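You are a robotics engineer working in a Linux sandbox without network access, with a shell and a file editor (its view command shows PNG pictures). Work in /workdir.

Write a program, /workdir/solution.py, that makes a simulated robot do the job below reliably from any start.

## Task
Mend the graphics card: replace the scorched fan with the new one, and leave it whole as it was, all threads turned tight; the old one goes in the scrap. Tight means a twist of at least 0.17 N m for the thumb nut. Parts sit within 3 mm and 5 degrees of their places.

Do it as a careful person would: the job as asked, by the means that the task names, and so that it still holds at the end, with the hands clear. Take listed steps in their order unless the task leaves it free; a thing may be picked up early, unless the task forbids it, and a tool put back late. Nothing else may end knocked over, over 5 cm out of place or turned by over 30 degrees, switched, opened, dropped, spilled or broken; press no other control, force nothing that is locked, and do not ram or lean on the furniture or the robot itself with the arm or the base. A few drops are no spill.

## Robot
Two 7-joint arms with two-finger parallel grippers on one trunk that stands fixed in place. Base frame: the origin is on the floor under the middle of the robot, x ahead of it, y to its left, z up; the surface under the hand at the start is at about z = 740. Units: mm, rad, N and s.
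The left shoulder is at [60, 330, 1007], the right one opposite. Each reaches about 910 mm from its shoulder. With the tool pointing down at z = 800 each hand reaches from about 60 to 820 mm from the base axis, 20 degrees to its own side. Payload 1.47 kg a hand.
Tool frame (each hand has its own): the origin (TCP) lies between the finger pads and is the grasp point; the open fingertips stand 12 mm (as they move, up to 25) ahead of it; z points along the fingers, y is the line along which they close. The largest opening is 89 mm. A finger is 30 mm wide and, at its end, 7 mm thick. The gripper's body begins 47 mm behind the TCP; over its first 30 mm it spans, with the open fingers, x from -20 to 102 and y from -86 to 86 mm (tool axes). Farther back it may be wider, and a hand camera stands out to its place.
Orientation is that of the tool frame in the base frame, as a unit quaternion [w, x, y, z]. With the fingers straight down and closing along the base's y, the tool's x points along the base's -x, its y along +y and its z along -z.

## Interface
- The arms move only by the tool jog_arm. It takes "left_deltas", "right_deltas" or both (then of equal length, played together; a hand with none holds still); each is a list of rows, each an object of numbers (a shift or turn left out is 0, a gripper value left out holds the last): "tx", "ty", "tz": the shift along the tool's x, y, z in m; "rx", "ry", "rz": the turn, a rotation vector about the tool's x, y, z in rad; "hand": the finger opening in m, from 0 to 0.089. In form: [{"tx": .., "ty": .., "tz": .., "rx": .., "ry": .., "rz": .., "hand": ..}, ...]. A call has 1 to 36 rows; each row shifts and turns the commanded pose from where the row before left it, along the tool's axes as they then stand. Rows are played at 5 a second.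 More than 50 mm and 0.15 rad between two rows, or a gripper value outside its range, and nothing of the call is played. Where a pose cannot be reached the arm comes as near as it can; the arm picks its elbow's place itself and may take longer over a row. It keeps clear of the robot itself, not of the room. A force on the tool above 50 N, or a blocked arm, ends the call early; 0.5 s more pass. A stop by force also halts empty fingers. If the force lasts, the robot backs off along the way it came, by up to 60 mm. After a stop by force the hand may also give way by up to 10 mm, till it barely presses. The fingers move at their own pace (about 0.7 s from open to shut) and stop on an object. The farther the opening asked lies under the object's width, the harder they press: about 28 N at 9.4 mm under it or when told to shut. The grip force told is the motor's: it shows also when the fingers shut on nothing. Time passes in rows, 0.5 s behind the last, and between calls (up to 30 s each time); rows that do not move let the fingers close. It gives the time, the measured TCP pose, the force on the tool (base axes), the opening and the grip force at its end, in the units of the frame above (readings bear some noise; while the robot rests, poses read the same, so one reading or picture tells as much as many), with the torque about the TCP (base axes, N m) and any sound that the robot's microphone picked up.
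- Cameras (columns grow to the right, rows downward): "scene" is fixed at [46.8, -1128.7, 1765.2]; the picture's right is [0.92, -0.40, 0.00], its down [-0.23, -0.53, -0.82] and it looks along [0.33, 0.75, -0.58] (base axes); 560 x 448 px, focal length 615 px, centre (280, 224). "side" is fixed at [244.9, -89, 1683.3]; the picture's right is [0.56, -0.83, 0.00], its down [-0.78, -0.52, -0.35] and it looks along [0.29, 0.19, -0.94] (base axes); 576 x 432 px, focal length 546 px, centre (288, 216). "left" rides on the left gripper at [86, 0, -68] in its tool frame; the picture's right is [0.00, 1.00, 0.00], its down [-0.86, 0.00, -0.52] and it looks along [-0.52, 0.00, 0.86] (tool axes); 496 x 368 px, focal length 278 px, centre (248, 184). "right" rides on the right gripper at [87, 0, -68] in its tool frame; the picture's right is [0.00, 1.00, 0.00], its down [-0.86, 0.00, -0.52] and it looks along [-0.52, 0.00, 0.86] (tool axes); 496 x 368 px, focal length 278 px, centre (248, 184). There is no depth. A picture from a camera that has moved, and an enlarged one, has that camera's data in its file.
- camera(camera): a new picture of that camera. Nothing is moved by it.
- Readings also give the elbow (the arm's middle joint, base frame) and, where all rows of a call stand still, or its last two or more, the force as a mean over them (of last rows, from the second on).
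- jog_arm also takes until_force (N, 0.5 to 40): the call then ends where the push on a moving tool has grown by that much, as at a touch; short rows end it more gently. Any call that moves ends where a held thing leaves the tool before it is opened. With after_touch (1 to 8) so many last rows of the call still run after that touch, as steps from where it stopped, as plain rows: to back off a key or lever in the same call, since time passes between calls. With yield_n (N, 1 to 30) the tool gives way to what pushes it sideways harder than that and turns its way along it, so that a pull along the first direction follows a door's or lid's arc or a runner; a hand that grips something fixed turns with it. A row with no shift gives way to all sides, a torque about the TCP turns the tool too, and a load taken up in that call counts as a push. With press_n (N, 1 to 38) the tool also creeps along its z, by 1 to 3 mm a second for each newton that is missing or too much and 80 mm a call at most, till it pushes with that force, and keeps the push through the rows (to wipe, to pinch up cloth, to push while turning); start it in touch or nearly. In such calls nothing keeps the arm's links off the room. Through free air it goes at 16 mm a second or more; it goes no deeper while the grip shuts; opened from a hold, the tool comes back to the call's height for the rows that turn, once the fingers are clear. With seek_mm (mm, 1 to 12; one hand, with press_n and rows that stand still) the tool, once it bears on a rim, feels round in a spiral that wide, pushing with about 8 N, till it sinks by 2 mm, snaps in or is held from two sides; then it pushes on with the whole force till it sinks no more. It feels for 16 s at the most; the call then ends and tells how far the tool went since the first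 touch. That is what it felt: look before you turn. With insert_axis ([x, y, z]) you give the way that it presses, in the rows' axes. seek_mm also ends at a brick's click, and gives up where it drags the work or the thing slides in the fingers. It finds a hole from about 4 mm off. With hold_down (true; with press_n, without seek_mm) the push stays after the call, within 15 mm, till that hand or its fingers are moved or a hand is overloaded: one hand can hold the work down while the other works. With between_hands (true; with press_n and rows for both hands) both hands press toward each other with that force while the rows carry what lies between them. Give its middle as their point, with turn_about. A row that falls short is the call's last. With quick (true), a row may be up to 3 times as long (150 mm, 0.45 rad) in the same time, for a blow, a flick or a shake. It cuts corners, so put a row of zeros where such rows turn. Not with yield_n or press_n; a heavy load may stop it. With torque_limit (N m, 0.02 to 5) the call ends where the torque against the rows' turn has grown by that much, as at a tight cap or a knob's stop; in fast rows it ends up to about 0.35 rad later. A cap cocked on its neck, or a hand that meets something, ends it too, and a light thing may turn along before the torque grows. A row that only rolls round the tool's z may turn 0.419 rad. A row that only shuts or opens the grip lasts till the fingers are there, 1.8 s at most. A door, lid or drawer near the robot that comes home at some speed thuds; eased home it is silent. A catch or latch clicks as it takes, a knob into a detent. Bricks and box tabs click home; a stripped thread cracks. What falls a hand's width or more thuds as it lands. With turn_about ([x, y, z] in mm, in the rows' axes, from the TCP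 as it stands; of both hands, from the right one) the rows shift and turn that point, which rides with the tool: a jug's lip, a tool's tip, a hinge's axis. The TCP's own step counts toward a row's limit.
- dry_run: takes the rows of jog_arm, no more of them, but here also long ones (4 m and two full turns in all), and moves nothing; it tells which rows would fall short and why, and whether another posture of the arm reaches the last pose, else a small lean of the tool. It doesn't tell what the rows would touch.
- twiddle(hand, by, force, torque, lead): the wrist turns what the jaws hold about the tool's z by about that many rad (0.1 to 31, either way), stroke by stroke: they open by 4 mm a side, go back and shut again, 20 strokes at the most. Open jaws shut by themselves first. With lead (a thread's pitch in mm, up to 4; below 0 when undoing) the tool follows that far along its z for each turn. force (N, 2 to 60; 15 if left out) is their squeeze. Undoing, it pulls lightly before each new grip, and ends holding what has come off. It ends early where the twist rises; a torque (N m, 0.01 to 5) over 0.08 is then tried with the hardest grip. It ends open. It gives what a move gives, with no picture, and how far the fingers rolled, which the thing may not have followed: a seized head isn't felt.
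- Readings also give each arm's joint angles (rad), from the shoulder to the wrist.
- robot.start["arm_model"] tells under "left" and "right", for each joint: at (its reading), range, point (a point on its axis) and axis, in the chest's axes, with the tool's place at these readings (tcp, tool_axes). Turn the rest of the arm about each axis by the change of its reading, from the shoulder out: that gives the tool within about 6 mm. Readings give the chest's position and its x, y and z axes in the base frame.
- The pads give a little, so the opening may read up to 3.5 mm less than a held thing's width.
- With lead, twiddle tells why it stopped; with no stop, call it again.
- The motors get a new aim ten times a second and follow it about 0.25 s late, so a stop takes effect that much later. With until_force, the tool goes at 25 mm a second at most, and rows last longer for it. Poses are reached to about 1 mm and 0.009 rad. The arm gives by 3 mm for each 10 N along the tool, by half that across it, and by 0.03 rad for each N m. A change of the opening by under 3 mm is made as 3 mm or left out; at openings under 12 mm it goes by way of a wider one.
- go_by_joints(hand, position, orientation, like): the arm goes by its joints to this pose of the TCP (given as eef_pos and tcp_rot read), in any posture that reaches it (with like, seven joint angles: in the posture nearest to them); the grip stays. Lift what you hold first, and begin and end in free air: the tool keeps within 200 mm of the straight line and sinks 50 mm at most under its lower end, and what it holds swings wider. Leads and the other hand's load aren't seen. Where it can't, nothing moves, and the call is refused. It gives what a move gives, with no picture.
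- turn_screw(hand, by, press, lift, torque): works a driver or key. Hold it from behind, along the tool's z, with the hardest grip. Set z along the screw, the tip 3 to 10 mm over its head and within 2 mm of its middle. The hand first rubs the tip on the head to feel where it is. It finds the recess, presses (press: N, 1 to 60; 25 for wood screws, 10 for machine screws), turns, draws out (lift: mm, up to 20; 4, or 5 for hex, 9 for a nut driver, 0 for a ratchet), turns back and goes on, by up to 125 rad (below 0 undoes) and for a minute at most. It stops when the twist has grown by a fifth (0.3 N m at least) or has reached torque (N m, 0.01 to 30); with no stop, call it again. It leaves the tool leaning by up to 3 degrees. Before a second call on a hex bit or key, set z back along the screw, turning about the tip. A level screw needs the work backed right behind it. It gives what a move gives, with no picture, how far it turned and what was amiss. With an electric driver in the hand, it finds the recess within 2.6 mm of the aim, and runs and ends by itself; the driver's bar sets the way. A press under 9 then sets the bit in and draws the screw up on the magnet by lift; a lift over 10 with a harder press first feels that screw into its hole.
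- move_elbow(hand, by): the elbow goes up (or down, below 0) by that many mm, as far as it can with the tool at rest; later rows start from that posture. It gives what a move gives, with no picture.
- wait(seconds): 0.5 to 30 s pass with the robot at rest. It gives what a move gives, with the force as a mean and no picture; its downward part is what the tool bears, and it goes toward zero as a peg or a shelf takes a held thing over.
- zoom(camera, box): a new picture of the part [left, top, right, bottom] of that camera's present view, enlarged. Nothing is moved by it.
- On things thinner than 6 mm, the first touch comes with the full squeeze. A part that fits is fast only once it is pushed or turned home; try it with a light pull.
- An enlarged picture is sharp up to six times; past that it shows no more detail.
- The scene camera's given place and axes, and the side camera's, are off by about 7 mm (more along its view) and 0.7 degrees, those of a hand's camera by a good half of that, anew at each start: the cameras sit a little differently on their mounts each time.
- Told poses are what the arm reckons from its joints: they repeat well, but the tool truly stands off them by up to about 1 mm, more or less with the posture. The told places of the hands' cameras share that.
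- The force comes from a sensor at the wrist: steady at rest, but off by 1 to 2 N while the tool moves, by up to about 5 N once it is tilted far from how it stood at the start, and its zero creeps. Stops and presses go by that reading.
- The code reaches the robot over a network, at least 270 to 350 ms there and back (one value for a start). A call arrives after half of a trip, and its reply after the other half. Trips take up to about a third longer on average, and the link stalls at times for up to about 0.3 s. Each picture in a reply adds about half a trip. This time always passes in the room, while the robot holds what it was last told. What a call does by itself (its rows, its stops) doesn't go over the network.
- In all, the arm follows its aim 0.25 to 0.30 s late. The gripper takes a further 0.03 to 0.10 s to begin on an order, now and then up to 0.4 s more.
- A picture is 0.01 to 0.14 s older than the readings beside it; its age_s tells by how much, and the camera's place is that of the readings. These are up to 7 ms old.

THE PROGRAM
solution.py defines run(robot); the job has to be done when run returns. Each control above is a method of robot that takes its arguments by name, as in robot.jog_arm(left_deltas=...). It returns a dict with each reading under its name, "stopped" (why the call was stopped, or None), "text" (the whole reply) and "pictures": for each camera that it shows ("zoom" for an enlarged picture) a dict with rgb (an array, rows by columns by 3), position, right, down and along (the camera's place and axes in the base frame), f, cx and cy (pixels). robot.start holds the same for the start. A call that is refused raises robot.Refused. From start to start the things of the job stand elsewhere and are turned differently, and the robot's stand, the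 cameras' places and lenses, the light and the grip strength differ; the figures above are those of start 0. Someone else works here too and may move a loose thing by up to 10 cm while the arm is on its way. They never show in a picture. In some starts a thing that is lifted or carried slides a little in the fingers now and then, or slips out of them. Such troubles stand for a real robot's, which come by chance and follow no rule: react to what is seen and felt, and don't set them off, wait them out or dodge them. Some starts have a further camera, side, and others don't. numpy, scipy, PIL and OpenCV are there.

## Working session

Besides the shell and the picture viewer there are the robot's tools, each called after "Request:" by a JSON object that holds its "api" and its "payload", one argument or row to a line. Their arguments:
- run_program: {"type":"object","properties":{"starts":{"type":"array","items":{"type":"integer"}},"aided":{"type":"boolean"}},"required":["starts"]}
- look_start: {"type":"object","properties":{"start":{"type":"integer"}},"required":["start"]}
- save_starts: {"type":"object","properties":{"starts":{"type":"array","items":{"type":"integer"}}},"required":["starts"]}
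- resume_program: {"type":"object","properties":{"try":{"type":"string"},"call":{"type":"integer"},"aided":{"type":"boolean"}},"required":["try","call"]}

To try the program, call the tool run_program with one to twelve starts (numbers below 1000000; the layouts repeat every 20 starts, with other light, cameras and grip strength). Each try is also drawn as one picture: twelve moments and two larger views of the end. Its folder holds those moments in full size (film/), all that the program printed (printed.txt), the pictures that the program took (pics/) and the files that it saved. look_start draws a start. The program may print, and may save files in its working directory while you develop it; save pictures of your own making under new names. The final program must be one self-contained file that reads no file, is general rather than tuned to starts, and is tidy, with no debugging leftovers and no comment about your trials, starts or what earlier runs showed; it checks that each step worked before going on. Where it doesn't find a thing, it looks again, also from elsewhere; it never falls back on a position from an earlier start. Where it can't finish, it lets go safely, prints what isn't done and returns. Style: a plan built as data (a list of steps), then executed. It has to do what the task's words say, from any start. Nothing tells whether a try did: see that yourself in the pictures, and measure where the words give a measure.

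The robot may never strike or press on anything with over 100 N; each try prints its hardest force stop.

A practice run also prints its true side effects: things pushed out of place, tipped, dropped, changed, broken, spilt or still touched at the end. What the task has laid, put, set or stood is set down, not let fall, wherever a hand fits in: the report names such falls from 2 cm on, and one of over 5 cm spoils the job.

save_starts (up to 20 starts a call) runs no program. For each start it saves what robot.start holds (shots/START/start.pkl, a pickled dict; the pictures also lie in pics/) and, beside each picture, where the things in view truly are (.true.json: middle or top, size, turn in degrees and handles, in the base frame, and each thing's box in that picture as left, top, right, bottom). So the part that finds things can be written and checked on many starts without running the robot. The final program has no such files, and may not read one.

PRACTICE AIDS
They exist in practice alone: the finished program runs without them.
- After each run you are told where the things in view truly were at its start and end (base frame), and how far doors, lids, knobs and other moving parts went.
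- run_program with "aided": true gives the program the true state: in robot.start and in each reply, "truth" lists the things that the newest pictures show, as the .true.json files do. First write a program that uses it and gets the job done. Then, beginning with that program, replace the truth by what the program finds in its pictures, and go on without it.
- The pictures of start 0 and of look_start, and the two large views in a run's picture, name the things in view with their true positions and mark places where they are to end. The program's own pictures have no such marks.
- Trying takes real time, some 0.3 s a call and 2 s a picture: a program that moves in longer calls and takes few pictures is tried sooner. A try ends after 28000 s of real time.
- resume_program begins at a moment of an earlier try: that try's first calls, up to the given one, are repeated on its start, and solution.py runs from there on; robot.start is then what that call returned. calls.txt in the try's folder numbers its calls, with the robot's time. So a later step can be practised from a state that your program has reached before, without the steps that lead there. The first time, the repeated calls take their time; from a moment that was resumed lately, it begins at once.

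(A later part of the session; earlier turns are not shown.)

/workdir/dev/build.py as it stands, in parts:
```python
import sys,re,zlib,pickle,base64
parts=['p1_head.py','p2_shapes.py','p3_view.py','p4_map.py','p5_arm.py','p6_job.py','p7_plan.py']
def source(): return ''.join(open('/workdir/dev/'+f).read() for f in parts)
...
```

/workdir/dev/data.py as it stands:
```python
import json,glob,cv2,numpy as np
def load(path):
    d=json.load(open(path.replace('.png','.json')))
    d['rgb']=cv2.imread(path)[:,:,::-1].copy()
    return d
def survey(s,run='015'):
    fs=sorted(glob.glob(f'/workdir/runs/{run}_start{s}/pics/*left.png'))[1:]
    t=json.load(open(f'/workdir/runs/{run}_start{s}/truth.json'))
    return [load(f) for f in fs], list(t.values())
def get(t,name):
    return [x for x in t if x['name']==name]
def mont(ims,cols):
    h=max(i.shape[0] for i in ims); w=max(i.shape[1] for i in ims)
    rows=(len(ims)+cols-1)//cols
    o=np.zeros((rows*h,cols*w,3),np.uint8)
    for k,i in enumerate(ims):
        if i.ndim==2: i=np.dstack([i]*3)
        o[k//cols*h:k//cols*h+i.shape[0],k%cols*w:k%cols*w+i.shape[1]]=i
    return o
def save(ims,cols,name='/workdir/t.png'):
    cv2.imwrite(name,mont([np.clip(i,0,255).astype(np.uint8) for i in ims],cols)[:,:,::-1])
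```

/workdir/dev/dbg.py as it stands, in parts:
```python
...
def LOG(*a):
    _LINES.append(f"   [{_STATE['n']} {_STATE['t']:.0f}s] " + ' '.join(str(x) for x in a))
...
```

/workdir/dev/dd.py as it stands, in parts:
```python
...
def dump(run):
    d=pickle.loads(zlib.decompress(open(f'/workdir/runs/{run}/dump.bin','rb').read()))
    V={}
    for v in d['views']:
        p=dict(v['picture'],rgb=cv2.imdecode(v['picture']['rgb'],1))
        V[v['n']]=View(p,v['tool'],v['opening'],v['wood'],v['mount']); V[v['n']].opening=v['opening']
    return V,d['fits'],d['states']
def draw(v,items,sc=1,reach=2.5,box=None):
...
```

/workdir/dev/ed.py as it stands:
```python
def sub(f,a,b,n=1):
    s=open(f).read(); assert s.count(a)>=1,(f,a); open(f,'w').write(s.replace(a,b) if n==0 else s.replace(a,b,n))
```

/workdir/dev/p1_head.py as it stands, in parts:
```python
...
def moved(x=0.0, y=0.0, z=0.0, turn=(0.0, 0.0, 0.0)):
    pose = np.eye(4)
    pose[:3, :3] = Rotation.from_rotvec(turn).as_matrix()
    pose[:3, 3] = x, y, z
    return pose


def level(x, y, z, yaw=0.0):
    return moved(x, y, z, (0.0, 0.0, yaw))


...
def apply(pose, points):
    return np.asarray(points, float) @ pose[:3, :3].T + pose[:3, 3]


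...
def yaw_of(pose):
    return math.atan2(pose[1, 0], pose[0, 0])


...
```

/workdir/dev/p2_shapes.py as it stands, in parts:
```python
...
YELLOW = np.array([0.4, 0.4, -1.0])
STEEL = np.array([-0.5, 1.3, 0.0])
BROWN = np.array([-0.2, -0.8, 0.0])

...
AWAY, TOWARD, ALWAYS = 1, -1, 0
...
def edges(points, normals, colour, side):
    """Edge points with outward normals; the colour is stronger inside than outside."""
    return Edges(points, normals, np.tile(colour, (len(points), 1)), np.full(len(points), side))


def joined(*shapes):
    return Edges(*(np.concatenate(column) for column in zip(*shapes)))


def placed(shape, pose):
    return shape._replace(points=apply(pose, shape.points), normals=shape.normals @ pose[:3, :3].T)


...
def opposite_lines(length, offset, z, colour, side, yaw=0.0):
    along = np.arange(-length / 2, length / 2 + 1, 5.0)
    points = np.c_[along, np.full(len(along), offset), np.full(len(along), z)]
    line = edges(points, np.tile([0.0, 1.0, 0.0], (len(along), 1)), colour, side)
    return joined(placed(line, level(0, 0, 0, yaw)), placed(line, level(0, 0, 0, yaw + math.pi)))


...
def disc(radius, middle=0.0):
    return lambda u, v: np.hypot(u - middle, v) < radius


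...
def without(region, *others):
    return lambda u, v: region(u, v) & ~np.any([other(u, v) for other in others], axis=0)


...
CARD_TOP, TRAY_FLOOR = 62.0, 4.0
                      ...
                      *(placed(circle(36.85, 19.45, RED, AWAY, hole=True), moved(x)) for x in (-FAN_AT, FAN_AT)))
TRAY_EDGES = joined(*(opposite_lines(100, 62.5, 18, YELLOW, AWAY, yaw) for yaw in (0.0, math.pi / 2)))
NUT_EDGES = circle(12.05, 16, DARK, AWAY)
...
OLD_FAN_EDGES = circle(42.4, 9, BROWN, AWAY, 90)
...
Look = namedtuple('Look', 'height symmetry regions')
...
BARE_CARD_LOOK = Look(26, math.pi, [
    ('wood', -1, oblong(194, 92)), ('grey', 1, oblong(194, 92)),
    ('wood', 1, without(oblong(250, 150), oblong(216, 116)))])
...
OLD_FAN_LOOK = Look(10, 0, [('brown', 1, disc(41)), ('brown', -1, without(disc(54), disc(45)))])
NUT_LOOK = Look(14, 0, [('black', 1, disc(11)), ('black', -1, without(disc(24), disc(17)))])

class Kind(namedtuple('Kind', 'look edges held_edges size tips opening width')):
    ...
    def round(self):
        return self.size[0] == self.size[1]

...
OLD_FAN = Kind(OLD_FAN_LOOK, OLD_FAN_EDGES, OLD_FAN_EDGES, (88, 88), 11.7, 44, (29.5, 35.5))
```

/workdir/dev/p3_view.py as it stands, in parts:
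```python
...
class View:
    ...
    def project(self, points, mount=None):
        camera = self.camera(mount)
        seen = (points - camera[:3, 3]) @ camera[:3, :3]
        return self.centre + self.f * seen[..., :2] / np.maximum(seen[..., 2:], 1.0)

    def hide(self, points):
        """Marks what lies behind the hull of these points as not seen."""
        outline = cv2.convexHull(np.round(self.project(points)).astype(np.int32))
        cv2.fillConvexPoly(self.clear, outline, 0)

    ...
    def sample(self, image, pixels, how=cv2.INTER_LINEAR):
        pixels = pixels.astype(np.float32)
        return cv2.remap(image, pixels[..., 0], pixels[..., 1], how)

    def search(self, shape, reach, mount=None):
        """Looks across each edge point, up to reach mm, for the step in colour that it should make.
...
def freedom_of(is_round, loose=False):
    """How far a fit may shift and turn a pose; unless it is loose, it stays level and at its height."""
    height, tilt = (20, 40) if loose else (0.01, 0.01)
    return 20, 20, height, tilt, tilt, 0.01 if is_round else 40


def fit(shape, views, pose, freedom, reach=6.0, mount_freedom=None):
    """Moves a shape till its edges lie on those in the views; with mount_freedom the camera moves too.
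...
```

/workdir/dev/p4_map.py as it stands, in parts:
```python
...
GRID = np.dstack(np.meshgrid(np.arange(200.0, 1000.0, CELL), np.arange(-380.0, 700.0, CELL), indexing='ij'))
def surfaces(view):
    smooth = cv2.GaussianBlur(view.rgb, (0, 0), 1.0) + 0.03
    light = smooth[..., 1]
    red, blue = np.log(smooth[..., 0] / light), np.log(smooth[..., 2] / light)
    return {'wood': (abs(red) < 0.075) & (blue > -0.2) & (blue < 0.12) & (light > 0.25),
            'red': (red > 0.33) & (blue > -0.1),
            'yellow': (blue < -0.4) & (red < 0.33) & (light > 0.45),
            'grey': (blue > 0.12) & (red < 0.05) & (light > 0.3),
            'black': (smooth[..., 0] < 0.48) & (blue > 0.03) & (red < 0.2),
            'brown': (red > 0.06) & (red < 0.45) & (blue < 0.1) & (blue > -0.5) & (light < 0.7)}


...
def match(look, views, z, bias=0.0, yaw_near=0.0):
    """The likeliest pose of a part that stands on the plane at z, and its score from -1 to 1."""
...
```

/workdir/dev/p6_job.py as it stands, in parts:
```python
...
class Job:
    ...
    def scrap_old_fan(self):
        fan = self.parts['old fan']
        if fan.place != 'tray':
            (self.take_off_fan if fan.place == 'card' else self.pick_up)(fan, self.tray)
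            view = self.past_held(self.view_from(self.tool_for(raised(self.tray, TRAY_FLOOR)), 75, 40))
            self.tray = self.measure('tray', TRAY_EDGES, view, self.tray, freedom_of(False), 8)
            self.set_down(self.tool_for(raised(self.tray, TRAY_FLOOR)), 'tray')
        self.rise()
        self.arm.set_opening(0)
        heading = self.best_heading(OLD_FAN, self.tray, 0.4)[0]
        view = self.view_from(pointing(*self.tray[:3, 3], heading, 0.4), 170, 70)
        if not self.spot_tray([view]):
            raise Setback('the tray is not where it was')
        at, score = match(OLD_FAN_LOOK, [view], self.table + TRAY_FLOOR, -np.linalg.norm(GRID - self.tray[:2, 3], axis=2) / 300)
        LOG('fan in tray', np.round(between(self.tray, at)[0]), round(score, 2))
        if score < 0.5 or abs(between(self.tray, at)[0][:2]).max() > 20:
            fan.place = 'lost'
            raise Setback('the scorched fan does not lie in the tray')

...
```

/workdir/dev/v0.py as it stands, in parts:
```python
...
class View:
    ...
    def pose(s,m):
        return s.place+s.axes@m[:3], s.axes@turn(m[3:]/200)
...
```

```bash
cd /workdir/dev; cat > o3.py <<'E'
from dd import *
V,F,S=dump('019_start0')
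st=pickle.loads(S[137][1]); print(st['tray'][:3,3],np.degrees(yaw_of(st['tray'])))
v=V[149]; hold=moved(0,0,36.3)@moved(turn=(math.pi,0,0))
top=OLD_FAN.edges.points*(1.03,1.03,1); v.hide(apply(v.tool@hold,np.vstack([top,top*(1,1,0)])))
def res(sh,v,pose,reach=2):
    s=placed(sh,pose); seen,hit,px,nn=v.search(s,reach)
    d=((px-v.project(s.points))*nn).sum(1)
    return ' '.join('%.1f'%x if h else '.' for x,h,a in list(zip(d,hit,seen))[::2] if a)
f=fit(TRAY_EDGES,[v],st['tray'],freedom_of(False),8); print(f.pose[:3,3],np.degrees(yaw_of(f.pose)),f.support,f.count,res(TRAY_EDGES,v,f.pose))
ims=[draw(v,[(TRAY_EDGES,f.pose)],1.5)]
for n in V:
    if n<=24:
        g=fit(TRAY_EDGES,[V[n]],level(549.5,-98,740,math.radians(-72)),freedom_of(False),4)
        if g.count>30: print(n,g.pose[:3,3],g.support,res(TRAY_EDGES,V[n],g.pose,3))
g=fit(OLD_FAN_EDGES,[v],v.tool@hold,freedom_of(True)); print(g.support,g.count)
# bare card look and old fan look
V2,F2,S2=dump('024_start0'); 
ims.append(draw(V2[323],[],1.5))
print(match(BARE_CARD_LOOK,[V2[173]],740,0.0,-1.6)[1])
at,sc=match(OLD_FAN_LOOK,[V2[323]],744,-np.linalg.norm(GRID-(550,-98),axis=2)/300); print(at[:3,3],sc)
save(ims,2)
E
python3 o3.py
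```

```text
[550. -98. 740.] 16.04281826366305
[550.06 -98.75 740.  ] 17.134784860654356 0.7105263157894737 27 0.9 0.9 1.2 1.2 1.5 -0.1 0.0 0.2 0.1 0.0 0.1 0.5 1.5 0.3 -0.1 0.0 0.2 0.3 0.4
6 [551.53 -95.41 740.  ] 0.6612903225806451 -2.5 -2.7 -2.7 1.3 -2.8 1.2 -2.8 -2.7 -2.7 -2.9 -2.6 -0.0 0.1 -0.1 -0.1 -0.3 -0.1 0.1 -0.2 0.0 0.1 -0.1 0.0 0.3 -0.1 -0.0 -0.0 0.4 0.0 -0.2 -0.1
23 [548.29 -97.51 740.  ] 0.6031746031746031 0.1 -0.2 -0.2 3.6 0.1 3.6 3.5 0.2 0.1 0.0 -0.0 -3.0 -2.8 -3.0 -3.2 -3.3 -2.7 -3.0 -3.3 -2.9 -2.9 -0.0 -0.1 0.1 -0.1 -0.2 0.1 -0.0 -0.2 0.3 -0.0
0.0 0
0.4171071946620941
[550. -98. 744.] 0.12473630160093307
```

View /workdir/t.png

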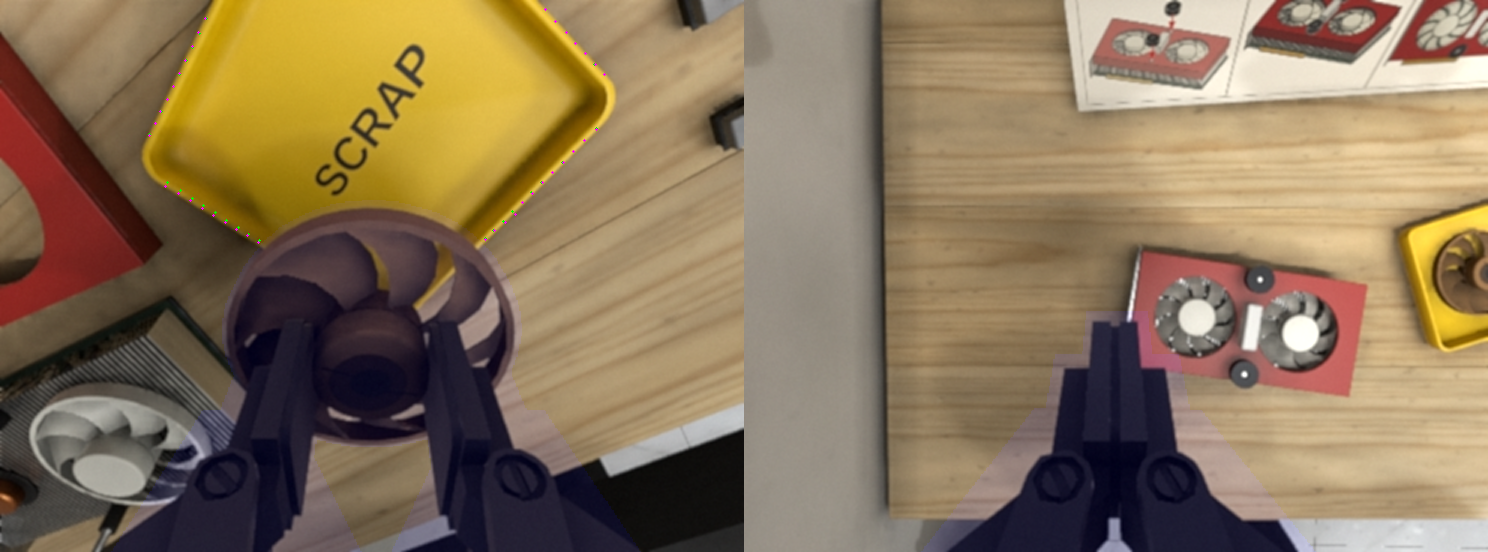

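```bash
cd /workdir/dev; cat > o3.py <<'E'
from dd import *
V,F,S=dump('019_start0')
v=V[149]; hold=moved(0,0,36.3)@moved(turn=(math.pi,0,0))
top=OLD_FAN.edges.points*(1.03,1.03,1); v.hide(apply(v.tool@hold,np.vstack([top,top*(1,1,0)])))
def res(sh,v,pose,reach=2):
    s=placed(sh,pose); seen,hit,px,nn=v.search(s,reach)
    d=((px-v.project(s.points))*nn).sum(1)
    return ' '.join('%.1f'%x if h else '.' for x,h,a in list(zip(d,hit,seen))[::3] if a)
for hw,z in ((61,19),(61.5,19),(62.5,19)):
  T=joined(*(opposite_lines(100, hw, z, YELLOW, AWAY, yaw) for yaw in (0.0, math.pi / 2)))
  for n in (21,23,149):
    g=fit(T,[V[n]],level(549.5,-98,740,math.radians(-72)),freedom_of(False),4)
    if g.count>10: print(hw,z,n,g.pose[:3,3],round(g.support,2),res(T,V[n],g.pose,3))
V2,F2,S2=dump('024_start0'); v=V2[323]
sm=cv2.GaussianBlur(v.rgb,(0,0),1.0)+0.03
for r in (5,12,20,28,36,41,48,54):
    a=np.linspace(0.3,2.8,9); p=np.c_[551+r*np.cos(a),-98+r*np.sin(a),754+0*a]
    c=v.sample(sm,v.project(p)[None])[0]
    print(r,'red',np.log(c[:,0]/c[:,1]),'blue',np.log(c[:,2]/c[:,1]),'l',c[:,1])
v=V[141]; sm=cv2.GaussianBlur(v.rgb,(0,0),1.0)+0.03
for r in (5,12,20,28,36):
    a=np.linspace(0.3,5.8,9); p=np.c_[511+r*np.cos(a),186+r*np.sin(a),778+0*a]
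    c=v.sample(sm,v.project(p)[None])[0]
    print(r,'red',np.log(c[:,0]/c[:,1]),'blue',np.log(c[:,2]/c[:,1]),'l',c[:,1])
E
python3 o3.py
```

```text
61 19 23 [550.06 -98.13 740.  ] 0.92 -0.2 -0.2 -0.4 4.1 3.4 0.1 -0.0 -0.3 -0.2 -0.4 -0.5 -0.1 -0.5 -0.2 0.0 -0.1 -0.1 -0.0 -0.0 -0.1 0.0
61 19 149 [548.2  -98.76 740.  ] 0.46 3.4 2.8 2.3 1.6 1.7 0.9 0.1 0.8 0.3 -0.1 0.8 0.1
61.5 19 23 [550.48 -97.49 740.  ] 0.67 -1.2 -1.3 -1.5 3.0 -1.2 -1.2 -1.2 -0.1 0.2 -0.0 -0.3 0.0 -0.5 -0.2 0.0 -0.0 -0.0 0.1 0.1 -0.1 0.1
61.5 19 149 [550.5  -99.99 740.  ] 0.58 -0.2 0.2 0.8 1.1 -0.2 0.1 0.6 0.7 2.6 2.9 3.4 -0.3 0.3
62.5 19 23 [548.07 -97.18 740.  ] 0.6 0.2 -0.1 3.6 4.3 -0.1 0.1 0.0 -3.3 -3.1 -3.3 -3.5 -3.3 -3.5 -3.3 0.1 -0.1 -0.1 -0.2 0.0 -0.2 -0.1
62.5 19 149 [550.   -98.24 740.  ] 0.95 0.0 -0.0 0.0 -0.0 0.1 0.0 0.3 0.8 -0.1 -0.1 -0.1 -0.1 0.0
5 red [0.11 0.11 0.12 0.13 0.14 0.13 0.12 0.11 0.11] blue [-0.08 -0.09 -0.11 -0.12 -0.12 -0.11 -0.1  -0.08 -0.07] l [1.04 0.98 0.91 0.86 0.84 0.86 0.92 0.99 1.02]
12 red [0.24 0.3  0.3  0.28 0.28 0.27 0.24 0.23 0.19] blue [-0.37 -0.58 -0.63 -0.5  -0.43 -0.4  -0.36 -0.32 -0.22] l [0.46 0.32 0.3  0.31 0.32 0.32 0.34 0.39 0.56]
20 red [0.11 0.11 0.13 0.15 0.14 0.12 0.12 0.11 0.1 ] blue [-0.36 -0.47 -0.37 -0.31 -0.23 -0.09 -0.09 -0.07 -0.08] l [0.61 0.54 0.47 0.47 0.41 0.56 0.5  0.6  0.65]
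28 red [0.08 0.11 0.09 0.11 0.11 0.11 0.11 0.11 0.12] blue [-0.39 -0.28 -0.4  -0.25 -0.26 -0.11 -0.07 -0.1  -0.09] l [0.9  0.82 0.8  0.84 0.6  0.71 0.64 0.75 0.78]
36 red [0.04 0.13 0.05 0.13 0.13 0.13 0.13 0.12 0.12] blue [-0.46 -0.15 -0.37 -0.13 -0.13 -0.11 -0.11 -0.11 -0.13] l [1.24 0.81 1.23 0.77 0.75 0.75 0.77 0.79 0.83]
41 red [0.09 0.12 0.12 0.13 0.15 0.13 0.13 0.11 0.09] blue [-0.41 -0.24 -0.31 -0.16 -0.19 -0.16 -0.22 -0.33 -0.51] l [1.09 0.87 0.88 0.82 0.75 0.8  0.76 0.86 1.06]
48 red [0.03 0.04 0.05 0.07 0.08 0.08 0.03 0.03 0.04] blue [-0.66 -0.69 -0.72 -0.85 -0.99 -0.96 -0.95 -1.04 -1.12] l [1.75 1.53 1.32 1.11 1.02 0.99 1.42 1.66 1.64]
54 red [0.04 0.03 0.04 0.04 0.05 0.05 0.04 0.04 0.05] blue [-0.76 -0.74 -0.79 -0.9  -1.07 -1.03 -1.1  -1.16 -1.18] l [1.86 1.79 1.76 1.63 1.46 1.49 1.61 1.74 1.65]
5 red [ 0.16  0.15  0.01 -0.07 -0.03  0.12  0.19  0.15  0.15] blue [-0.16 -0.08  0.06  0.15  0.15 -0.02 -0.17 -0.19 -0.18] l [0.24 0.2  0.15 0.15 0.15 0.19 0.22 0.35 0.36]
12 red [0.18 0.17 0.16 0.09 0.14 0.16 0.17 0.17 0.17] blue [-0.21 -0.2  -0.08  0.01 -0.07 -0.21 -0.23 -0.2  -0.21] l [0.43 0.41 0.19 0.17 0.19 0.37 0.41 0.44 0.42]
20 red [0.34 0.27 0.16 0.17 0.17 0.19 0.21 0.17 0.17] blue [-0.55 -0.41 -0.23 -0.24 -0.23 -0.27 -0.28 -0.2  -0.23] l [0.11 0.13 0.34 0.36 0.34 0.21 0.18 0.27 0.27]
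28 red [0.15 0.12 0.19 0.19 0.18 0.16 0.19 0.17 0.16] blue [-0.19 -0.09 -0.21 -0.26 -0.23 -0.21 -0.23 -0.21 -0.19] l [0.42 0.42 0.31 0.27 0.3  0.37 0.32 0.41 0.44]
36 red [0.16 0.15 0.28 0.27 0.3  0.15 0.19 0.16 0.18] blue [-0.17 -0.18 -0.37 -0.37 -0.3  -0.16 -0.26 -0.2  -0.21] l [0.38 0.27 0.11 0.12 0.12 0.24 0.25 0.34 0.33]
```

```bash
cd /workdir/dev; python3 - <<'E'
from ed import sub
sub('p2_shapes.py',"opposite_lines(100, 62.5, 18,","opposite_lines(100, 62.5, 18.5,")
sub('p2_shapes.py',"BROWN = np.array([-0.2, -0.8, 0.0])","BROWN = np.array([2.0, -2.5, 0.0])")
sub('p4_map.py',"(red > 0.06) & (red < 0.45) & (blue < 0.1) & (blue > -0.5) & (light < 0.7)}","(red > 0.075) & (red < 0.4) & (blue < 0.1) & (blue > -0.6) & (light < 1.1)}")
sub('p2_shapes.py',"NUT_LOOK =","SCRAPPED_FAN_LOOK = Look(10, 0, [('brown', 1, disc(40)), ('yellow', -1, disc(40)), ('yellow', 1, without(disc(52), disc(44)))])\nNUT_LOOK =")
sub('p6_job.py',"match(OLD_FAN_LOOK, [view], self.table + TRAY_FLOOR, -np.linalg.norm(GRID - self.tray[:2, 3], axis=2) / 300)","match(SCRAPPED_FAN_LOOK, [view], self.table + TRAY_FLOOR)")
E
cat > o3.py <<'E'
from dd import *
V,F,S=dump('019_start0')
v=V[149]; hold=moved(0,0,36.3)@moved(turn=(math.pi,0,0))
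def res(sh,v,pose,reach=2):
    s=placed(sh,pose); seen,hit,px,nn=v.search(s,reach)
    d=((px-v.project(s.points))*nn).sum(1)
    return ' '.join('%.1f'%x if h else '.' for x,h,a in list(zip(d,hit,seen))[::1] if a)
g=fit(OLD_FAN_EDGES,[v],v.tool@hold,freedom_of(True)); print(g.support,g.count,res(OLD_FAN_EDGES,v,v.tool@hold))
V2,F2,S2=dump('024_start0'); v=V2[323]
at,sc=match(SCRAPPED_FAN_LOOK,[v],744); print(at[:3,3],sc)
ims=[np.dstack([255*surfaces(x)[k] for k in ('brown','yellow','grey')]) for x in (v,V[149],V[24],V2[173])]
save(ims,2)
E
python3 o3.py
```

```text
0.9259259259259259 25 0.1 0.0 0.1 0.1 0.1 0.1 0.3 0.3 0.4 0.5 0.5 0.4 0.5 0.6 0.5 0.5 0.4 0.5 0.3 0.2 0.2 -0.3 -0.4 -0.5 -0.6 -0.6 -0.6 -0.7 -0.7
[552. -94. 744.] 0.5390425324440002Traceback (most recent call last):
  File "/workdir/dev/o3.py", line 11, in <module>
    ims=[np.dstack([255*surfaces(x)[k] for k in ('brown','yellow','grey')]) for x in (v,V[149],V[24],V2[173])]
                                                                                               ~^^^^
KeyError: 24
```

View /workdir/t.png

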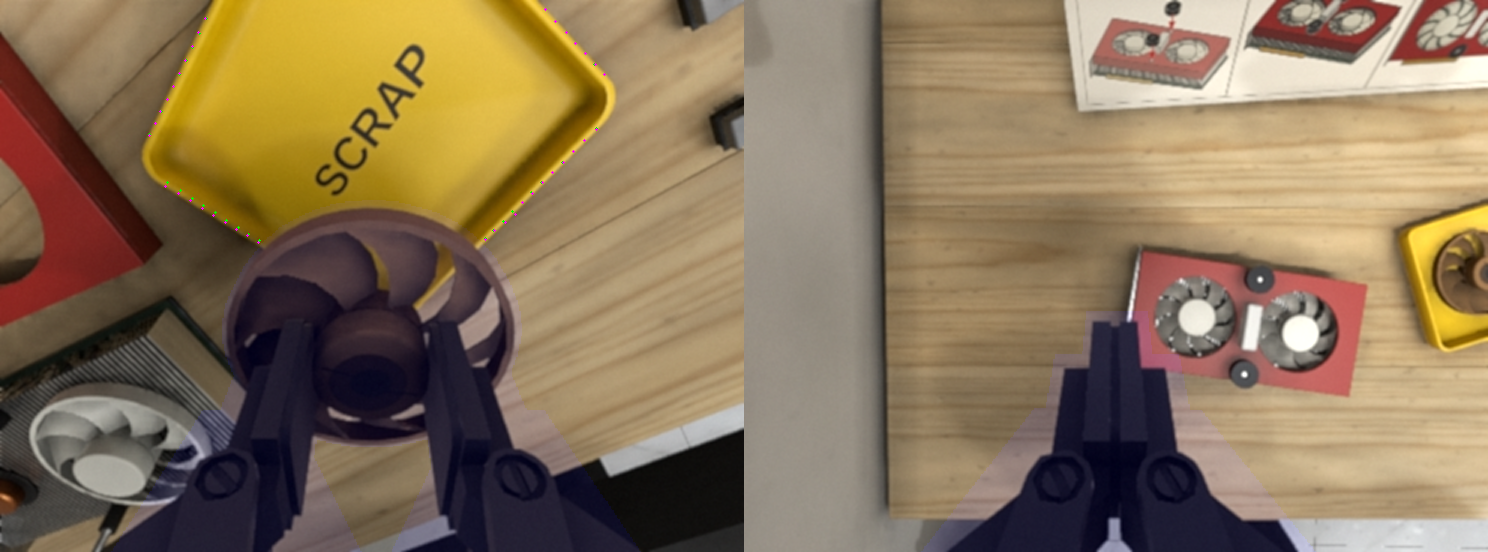

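```bash
cd /workdir/dev; python3 build.py
```

```text
built 1313 lines
```

Request:
{"api": "run_program", "payload": {
  "starts": [25,26,28],
  "aided": true
}}

```text
start 25: the program ran to its end; ended at 976 s after 331 calls; force stops 0; side effects: none; picture: runs/026_start25/film.png
truly, at the start (base frame, mm): graphics card middle [577.0, 175.0, 769.0], turned -111.0 degrees; fan shroud middle [578.0, 173.0, 784.0], turned -111.0 degrees; fan middle [783.0, 117.0, 750.0], turned 103.0 degrees; fan middle [561.0, 129.0, 778.0], turned -111.0 degrees; thumb nut middle [539.0, 188.0, 794.0], turned -111.0 degrees; thumb nut middle [617.0, 158.0, 794.0], turned -111.0 degrees; scorched fan middle [595.0, 217.0, 778.0], turned -111.0 degrees; scrap top [606.0, -54.0, 744.0], turned 69.0 degrees; scrap tray middle [606.0, -54.0, 750.0], turned -111.0 degrees; key switch middle [620.0, -215.0, 748.0], turned -90.0 degrees; keypad circuit board middle [530.0, -315.0, 763.0], turned -90.0 degrees; key switch middle [620.0, -265.0, 748.0], turned -90.0 degrees; key switch middle [670.0, -215.0, 748.0], turned -90.0 degrees; key switch middle [670.0, -265.0, 748.0], turned -90.0 degrees; key switch middle [720.0, -215.0, 748.0], turned -90.0 degrees; key switch middle [720.0, -265.0, 748.0], turned -90.0 degrees
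truly, at the end (base frame, mm): graphics card middle [575.0, 176.0, 769.0], turned -110.0 degrees; fan shroud middle [576.0, 174.0, 784.0], turned -110.0 degrees; fan middle [592.0, 219.0, 778.0], turned 108.0 degrees; fan middle [561.0, 131.0, 778.0], turned -111.0 degrees; thumb nut middle [537.0, 189.0, 794.0], turned -3.0 degrees; thumb nut middle [616.0, 160.0, 794.0], turned -4.0 degrees; scorched fan middle [607.0, -55.0, 754.0], turned -134.0 degrees; scrap top [606.0, -54.0, 744.0], turned 69.0 degrees; keypad circuit board middle [530.0, -315.0, 763.0], turned -90.0 degrees; switch plate middle [530.0, -485.0, 756.0], turned -90.0 degrees; plate rest middle [530.0, -485.0, 747.0], turned -90.0 degrees; key switch middle [620.0, -265.0, 748.0], turned -90.0 degrees; key switch middle [620.0, -215.0, 748.0], turned -90.0 degrees; key switch middle [670.0, -265.0, 748.0], turned -90.0 degrees; macro pad case middle [672.0, -400.0, 750.0], turned -90.0 degrees; key switch middle [670.0, -215.0, 748.0], turned -90.0 degrees
Done: the new fan is in, both nuts are tight and the scorched fan is in the scrap.

start 26: the program ran to its end; ended at 1015 s after 351 calls; force stops 0; side effects: none; picture: runs/026_start26/film.png
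truly, at the start (base frame, mm): graphics card middle [418.0, 194.0, 769.0], turned -95.0 degrees; fan shroud middle [420.0, 193.0, 784.0], turned -95.0 degrees; fan middle [570.0, 193.0, 750.0], turned 118.0 degrees; fan middle [416.0, 146.0, 778.0], turned -95.0 degrees; thumb nut middle [379.0, 197.0, 794.0], turned -95.0 degrees; thumb nut middle [462.0, 189.0, 794.0], turned -95.0 degrees; scorched fan middle [425.0, 240.0, 778.0], turned -95.0 degrees; scrap top [490.0, -62.0, 744.0], turned 108.0 degrees; scrap tray middle [490.0, -62.0, 750.0], turned -72.0 degrees; key switch middle [470.0, -215.0, 748.0], turned -90.0 degrees; key switch middle [420.0, -215.0, 748.0], turned -90.0 degrees; key switch middle [520.0, -215.0, 748.0], turned -90.0 degrees; gold knob middle [575.0, -240.0, 748.0], turned -90.0 degrees; key switch middle [470.0, -265.0, 748.0], turned -90.0 degrees; key switch middle [420.0, -265.0, 748.0], turned -90.0 degrees; key switch middle [520.0, -265.0, 748.0], turned -90.0 degrees
truly, at the end (base frame, mm): graphics card middle [410.0, 192.0, 769.0], turned -98.0 degrees; fan shroud middle [413.0, 190.0, 784.0], turned -97.0 degrees; fan middle [419.0, 237.0, 778.0], turned 126.0 degrees; fan middle [406.0, 144.0, 778.0], turned -97.0 degrees; thumb nut middle [371.0, 197.0, 794.0], turned 12.0 degrees; thumb nut middle [454.0, 185.0, 794.0], turned 13.0 degrees; scorched fan middle [490.0, -62.0, 754.0], turned -123.0 degrees; scrap top [490.0, -62.0, 744.0], turned 108.0 degrees; keypad circuit board middle [330.0, -315.0, 763.0], turned -90.0 degrees; board rest middle [330.0, -315.0, 747.0], turned -90.0 degrees; key switch middle [420.0, -265.0, 748.0], turned -90.0 degrees; key switch middle [470.0, -265.0, 748.0], turned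 -90.0 degrees; macro pad case middle [472.0, -400.0, 750.0], turned -90.0 degrees; key switch middle [420.0, -215.0, 748.0], turned -90.0 degrees; switch plate middle [330.0, -485.0, 756.0], turned -90.0 degrees; key switch middle [470.0, -215.0, 748.0], turned -90.0 degrees
While trying to fit the new fan: the new fan is not in the fingers.
Done: the new fan is in, both nuts are tight and the scorched fan is in the scrap.

start 28: the program ran to its end; ended at 1001 s after 361 calls; force stops 0; side effects: none; picture: runs/026_start28/film.png
truly, at the start (base frame, mm): graphics card middle [706.0, 129.0, 769.0], turned -90.0 degrees; fan shroud middle [708.0, 128.0, 784.0], turned -90.0 degrees; fan middle [556.0, 94.0, 750.0], turned 21.0 degrees; fan middle [708.0, 81.0, 778.0], turned -90.0 degrees; thumb nut middle [666.0, 127.0, 794.0], turned -90.0 degrees; thumb nut middle [750.0, 128.0, 794.0], turned -90.0 degrees; scorched fan middle [707.0, 175.0, 778.0], turned -90.0 degrees; scrap top [597.0, -124.0, 744.0], turned 86.0 degrees; scrap tray middle [597.0, -124.0, 750.0], turned -94.0 degrees; key switch middle [570.0, -215.0, 748.0], turned -90.0 degrees; key switch middle [620.0, -215.0, 748.0], turned -90.0 degrees; key switch middle [570.0, -265.0, 748.0], turned -90.0 degrees; keypad circuit board middle [480.0, -315.0, 763.0], turned -90.0 degrees; key switch middle [620.0, -265.0, 748.0], turned -90.0 degrees; key switch middle [670.0, -215.0, 748.0], turned -90.0 degrees; key switch middle [670.0, -265.0, 748.0], turned -90.0 degrees
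truly, at the end (base frame, mm): graphics card middle [679.0, 145.0, 769.0], turned -92.0 degrees; fan shroud middle [681.0, 145.0, 784.0], turned -92.0 degrees; fan middle [683.0, 192.0, 778.0], turned 34.0 degrees; fan middle [679.0, 97.0, 778.0], turned -93.0 degrees; thumb nut middle [639.0, 145.0, 794.0], turned 18.0 degrees; thumb nut middle [723.0, 143.0, 794.0], turned 15.0 degrees; scorched fan middle [598.0, -125.0, 754.0], turned -120.0 degrees; scrap top [597.0, -124.0, 744.0], turned 86.0 degrees; keypad circuit board middle [480.0, -315.0, 763.0], turned -90.0 degrees; switch plate middle [480.0, -485.0, 756.0], turned -90.0 degrees; plate rest middle [480.0, -485.0, 747.0], turned -90.0 degrees; key switch middle [570.0, -265.0, 748.0], turned -90.0 degrees; key switch middle [570.0, -215.0, 748.0], turned -90.0 degrees; key switch middle [620.0, -265.0, 748.0], turned -90.0 degrees; macro pad case middle [623.0, -400.0, 750.0], turned -90.0 degrees; key switch middle [620.0, -215.0, 748.0], turned -90.0 degrees
Done: the new fan is in, both nuts are tight and the scorched fan is in the scrap.
```

```bash
cd /workdir; cat > lg.sh <<'E'
#!/bin/bash
# lg.sh run [pattern] : LOG lines without truth
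grep -v "^[0-9]" /workdir/runs/$1/log.txt | grep -v "^      truth" | grep -E "${2:-.}" | sed 's/^ *//; s/  */ /g' | cut -c1-${3:-150}
E
chmod +x lg.sh; ./lg.sh 026_start26
```

```text
[0 0s] STEP move the idle arm out of the way
[4 9s] STEP look over the table
[11 20s] spot card [424. 198.] -96 0.94
[11 20s] spot tray [490. -58.] 16 0.92
[11 20s] spot new fan [572. 196.] 0 0.95
[11 20s] STEP bring the card within reach
[11 20s] card unease 0.0
[11 20s] STEP find where the hand camera sits
[20 34s] spot card [422. 198.] -92 0.68
[20 34s] calib [ 2.08 1.8 2.74 0.18 0.95 -2.68] [420.19 192.61 740. ] 0.75
[23 43s] touch 0.3 [0.1, 0.0, 0.3]
[23 43s] calib [ 2.08 1.96 2.48 0.18 0.94 -2.64] [420.19 192.61 740.3 ] 0.75
[23 43s] STEP map the table
[31 54s] spot card [422. 190.] -96 0.98
[31 54s] spot tray [492. -62.] 20 0.94
[31 54s] spot new fan [570. 192.] 0 0.95
[31 54s] STEP take off the near thumb nut
[31 54s] card unease 0.0
[34 60s] measure card [420.29 192.87 740.3 ] -94.73 d [-1.71 2.87 0. ] 0.93 66
[34 60s] measure near nut [378.64 196.33 786.3 ] -94.73 d [ 0.2 -0. 0. ] 1.0 34
[39 73s] twiddle None 20.1 -0.698 1 34.5
[44 78s] measure card [420. 192.58 740.3 ] -94.54 d [-0.29 -0.29 0. ] 0.9 64
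[44 78s] measure near nut [378.39 195.86 786.3 ] -94.54 d [ 0.26 -0.05 -0. ] 1.0 34
[49 89s] pull 4.99 22.1 [-0.49 -0.46 -1.8 ]
[65 215s] pull -0.01 22.1 [-0.39 -0.76 0.1 ]
[71 222s] park near nut [296. 204.] 0.0
[75 231s] set down near nut True -0.1
[76 233s] STEP take off the far thumb nut
[76 233s] card unease 0.0
[80 239s] measure card [419.22 191.63 740.3 ] -94.17 d [-0.78 -0.95 0. ] 0.97 103
[80 239s] measure far nut [461.22 188.45 786.3 ] -94.17 d [ 0.11 -0.12 0. ] 0.94 32
[85 252s] twiddle None 19.9 -0.698 1 34.5
[90 257s] measure card [419.11 191.58 740.3 ] -94.24 d [-0.11 -0.05 -0. ] 0.98 106
[90 257s] measure far nut [461.15 188.38 786.3 ] -94.24 d [ 0.16 -0.1 0. ] 0.91 31
[95 268s] pull 3.91 22.3 [-0.35 -0.38 -1.5 ]
[111 395s] pull 1.09 22.1 [-0.45 0.52 -0.3 ]
[118 404s] park far nut [528. 108.] 0.0
[122 414s] set down far nut True -0.6
[123 415s] STEP take off the shroud
[123 415s] card unease 0.0
[127 421s] measure card [417.12 192.81 740.3 ] -94.59 d [-1.98 1.23 -0. ] 0.97 109
[130 427s] hold shroud [ 3.00e-02 -1.00e-02 4.83e+01] 13.1
[134 434s] park shroud [568. 356.] 0.0
[137 442s] set down shroud True -0.4
[138 444s] STEP put the scorched fan in the scrap
[142 450s] measure card [416.23 192.27 740.3 ] -94.92 d [-0.9 -0.54 -0. ] 0.84 201
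[146 457s] hold old fan [ 0.48 -0. 36.7 ] 32.9
[150 463s] measure tray [489.13 -62.41 740.3 ] 18.15 d [-2.87 -0.41 0. ] 0.9 37
[153 471s] set down old fan True -0.3
[158 479s] spot tray [490. -62.] 20 0.96
[158 479s] fan in tray [-1. -2. 4.] 0.82
[158 479s] STEP fit the new fan
[161 484s] measure new fan [569.17 193.41 739.28] -0.0 d [-0.83 1.41 -1.02] 0.96 202
[164 490s] SETBACK the new fan is not in the fingers
[174 503s] spot card [418. 196.] -96 0.91
[174 503s] spot tray [492. -62.] 20 0.94
[174 503s] spot near nut [294. 200.] -136 0.85
[174 503s] spot far nut [526. 110.] -134 0.74
[174 503s] spot shroud [566. 354.] -92 1.0
[174 503s] spot new fan [536. 198.] 0 0.91
[177 511s] measure new fan [537.05 200.63 739.25] -0.0 d [ 1.05 2.63 -1.05] 0.97 203
[181 517s] measure new fan [536.6 200.96 739.25] -0.0 d [-0.45 0.33 0. ] 0.95 132
[181 517s] hold new fan [-0.04 0.29 36.85] 32.9
[184 522s] in hand new fan flat [2.400e-01 1.000e-02 3.684e+01] 0.4 0.83 113
[184 522s] in hand new fan loose [ 1.46 0.32 37.79] [1.6 4. 0. ] 0.56 79
[184 522s] measure card [416.75 192.71 740.3 ] -94.55 d [-1.25 -3.29 -0. ] 0.93 171
[184 522s] measure stub [420.5 239.55 768.3 ] -94.55 d [ 0.02 -0.02 -0. ] 1.0 69
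[187 531s] probe new fan (0, 0) True -0.84 [-0.38 -0.15] [-0.2, -0.4, 0.2]
[191 535s] measure card [416.58 192.23 740.3 ] -94.79 d [-0.17 -0.48 -0. ] 0.88 315
[191 535s] measure new fan [420.39 239.15 767.94] -94.79 d [-0.12 0.09 -0.35] 0.84 152
[191 535s] seat new fan [-0.08 -0.13 -0.35] 0.14
[191 535s] STEP put the shroud back
[194 540s] measure shroud [568.1 357. 740.3] -89.35 d [ 2.1 3. -0. ] 0.97 113
[198 546s] measure shroud [568.5 357.71 740.29] -88.99 d [ 0.4 0.71 -0. ] 0.9 72
[198 546s] hold shroud [ 0.7 -0.3 47.81] 13.1
[201 551s] in hand shroud flat [ 0.66 0.14 47.81] 0.44 1.0 79
[201 551s] in hand shroud loose [ 0.44 0.37 48.12] [-0.4 0.1 0.2] 1.0 79
[201 551s] measure card [416.25 192.69 740.3 ] -94.9 d [-0.34 0.46 0. ] 0.77 129
[204 561s] probe shroud (0, 0) True 0.79 [-0.49 0.42] [0.4, 0.0, 0.3]
[208 566s] measure card [415.07 193.03 740.3 ] -94.9 d [-1.18 0.35 0. ] 0.99 111
[208 566s] measure shroud [415.1 193.02 766.43] -94.91 d [ 0.03 -0.01 0.13] 0.99 111
[208 566s] seat shroud [0.01 0.03 0.13] 0.04
[208 566s] STEP screw the near thumb nut tight
[208 566s] card unease 0.0
[211 570s] measure near nut [294.67 203.61 740.3 ] -136.03 d [ 0.67 3.61 -0. ] 1.0 33
[215 576s] measure near nut [294.06 202.84 740.3 ] -136.03 d [-0.61 -0.76 -0. ] 1.0 12
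[215 576s] hold near nut [-0.54 0.62 30. ] 22.3
[219 581s] in hand near nut flat [-0.22 -0.04 30. ] 0.74 0.68 54
[219 581s] in hand near nut loose [ 5.78 4.53 30.26] [29.5 -4.8 0.1] 0.56 45
[219 581s] measure card [414.95 193.33 740.3 ] -94.83 d [-0.12 0.3 0. ] 0.98 65
[220 581s] measure stud [374.31 195.83 786.3 ] 18.87 d [ 1.21 -1.03 -0. ] 1.0 85
[223 590s] probe near nut (0, 0) True 0.3 [0.07 0.14] [-1.3, 0.9, 1.1]
[230 616s] pull 5.83 22.3 [-0.21 -0.12 -1.5 ]
[261 751s] twiddle the twist at the wrist rose to the torque asked for -2.4 0.384 2 34.5
[262 752s] ran down 9
[266 756s] measure card [413.35 190.1 740.3 ] -97.04 d [-1.59 -3.23 0. ] 0.93 68
[266 756s] measure near nut [371.01 196.45 786.3 ] -97.04 d [-0.66 1.2 0. ] 1.0 34
[271 776s] twiddle the twist at the wrist rose to the torque asked for -3.7 0.297 2 36.3
[276 786s] touch -0.1 [-0.3, -0.2, -0.5]
[276 786s] STEP screw the far thumb nut tight
[276 786s] card unease 0.0
[280 791s] measure far nut [525.46 109.26 740.3 ] -133.63 d [-0.54 -0.74 -0. ] 1.0 33
[284 797s] measure far nut [525.53 108.9 740.3 ] -133.63 d [ 0.07 -0.36 -0. ] 1.0 13
[284 797s] hold far nut [ 0.31 0.43 30.3 ] 22.3
[288 802s] in hand far nut flat [ 0.24 0.46 30.3 ] 0.07 0.99 79
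[288 802s] in hand far nut loose [ 1.74 0.45 29.09] [1.1 0.7 0. ] 0.99 79
[288 802s] measure card [413.29 189.82 740.3 ] -97.23 d [-0.07 -0.28 -0. ] 0.98 94
[289 802s] measure stud [453.87 184.29 786.3 ] 16.73 d [-1.08 -0.24 -0. ] 1.0 85
[292 811s] probe far nut (0, 0) True 0.5 [-0.11 -0.43] [-0.4, -0.6, -1.4]
[299 837s] pull 5.57 22.3 [-0.49 0.62 -1.8 ]
[330 971s] twiddle the twist at the wrist rose to the torque asked for 1.8 0.14 2 34.5
[331 972s] ran down 9
[335 976s] measure card [413.07 189.44 740.3 ] -97.1 d [-0.22 -0.38 0. ] 0.95 102
[335 976s] measure far nut [453.68 183.91 786.3 ] -97.1 d [-1.06 -0.34 0. ] 0.82 28
[340 996s] twiddle the twist at the wrist rose to the torque asked for -2.1 0.297 2 36.3
[345 1006s] touch -0.1 [-0.2, -0.2, -0.5]
[345 1006s] STEP see that the scorched fan still lies in the scrap
[349 1011s] spot tray [490. -62.] 20 0.96
[349 1011s] fan in tray [-1. -2. 4.] 0.82
[349 1011s] STEP take the hand away
```

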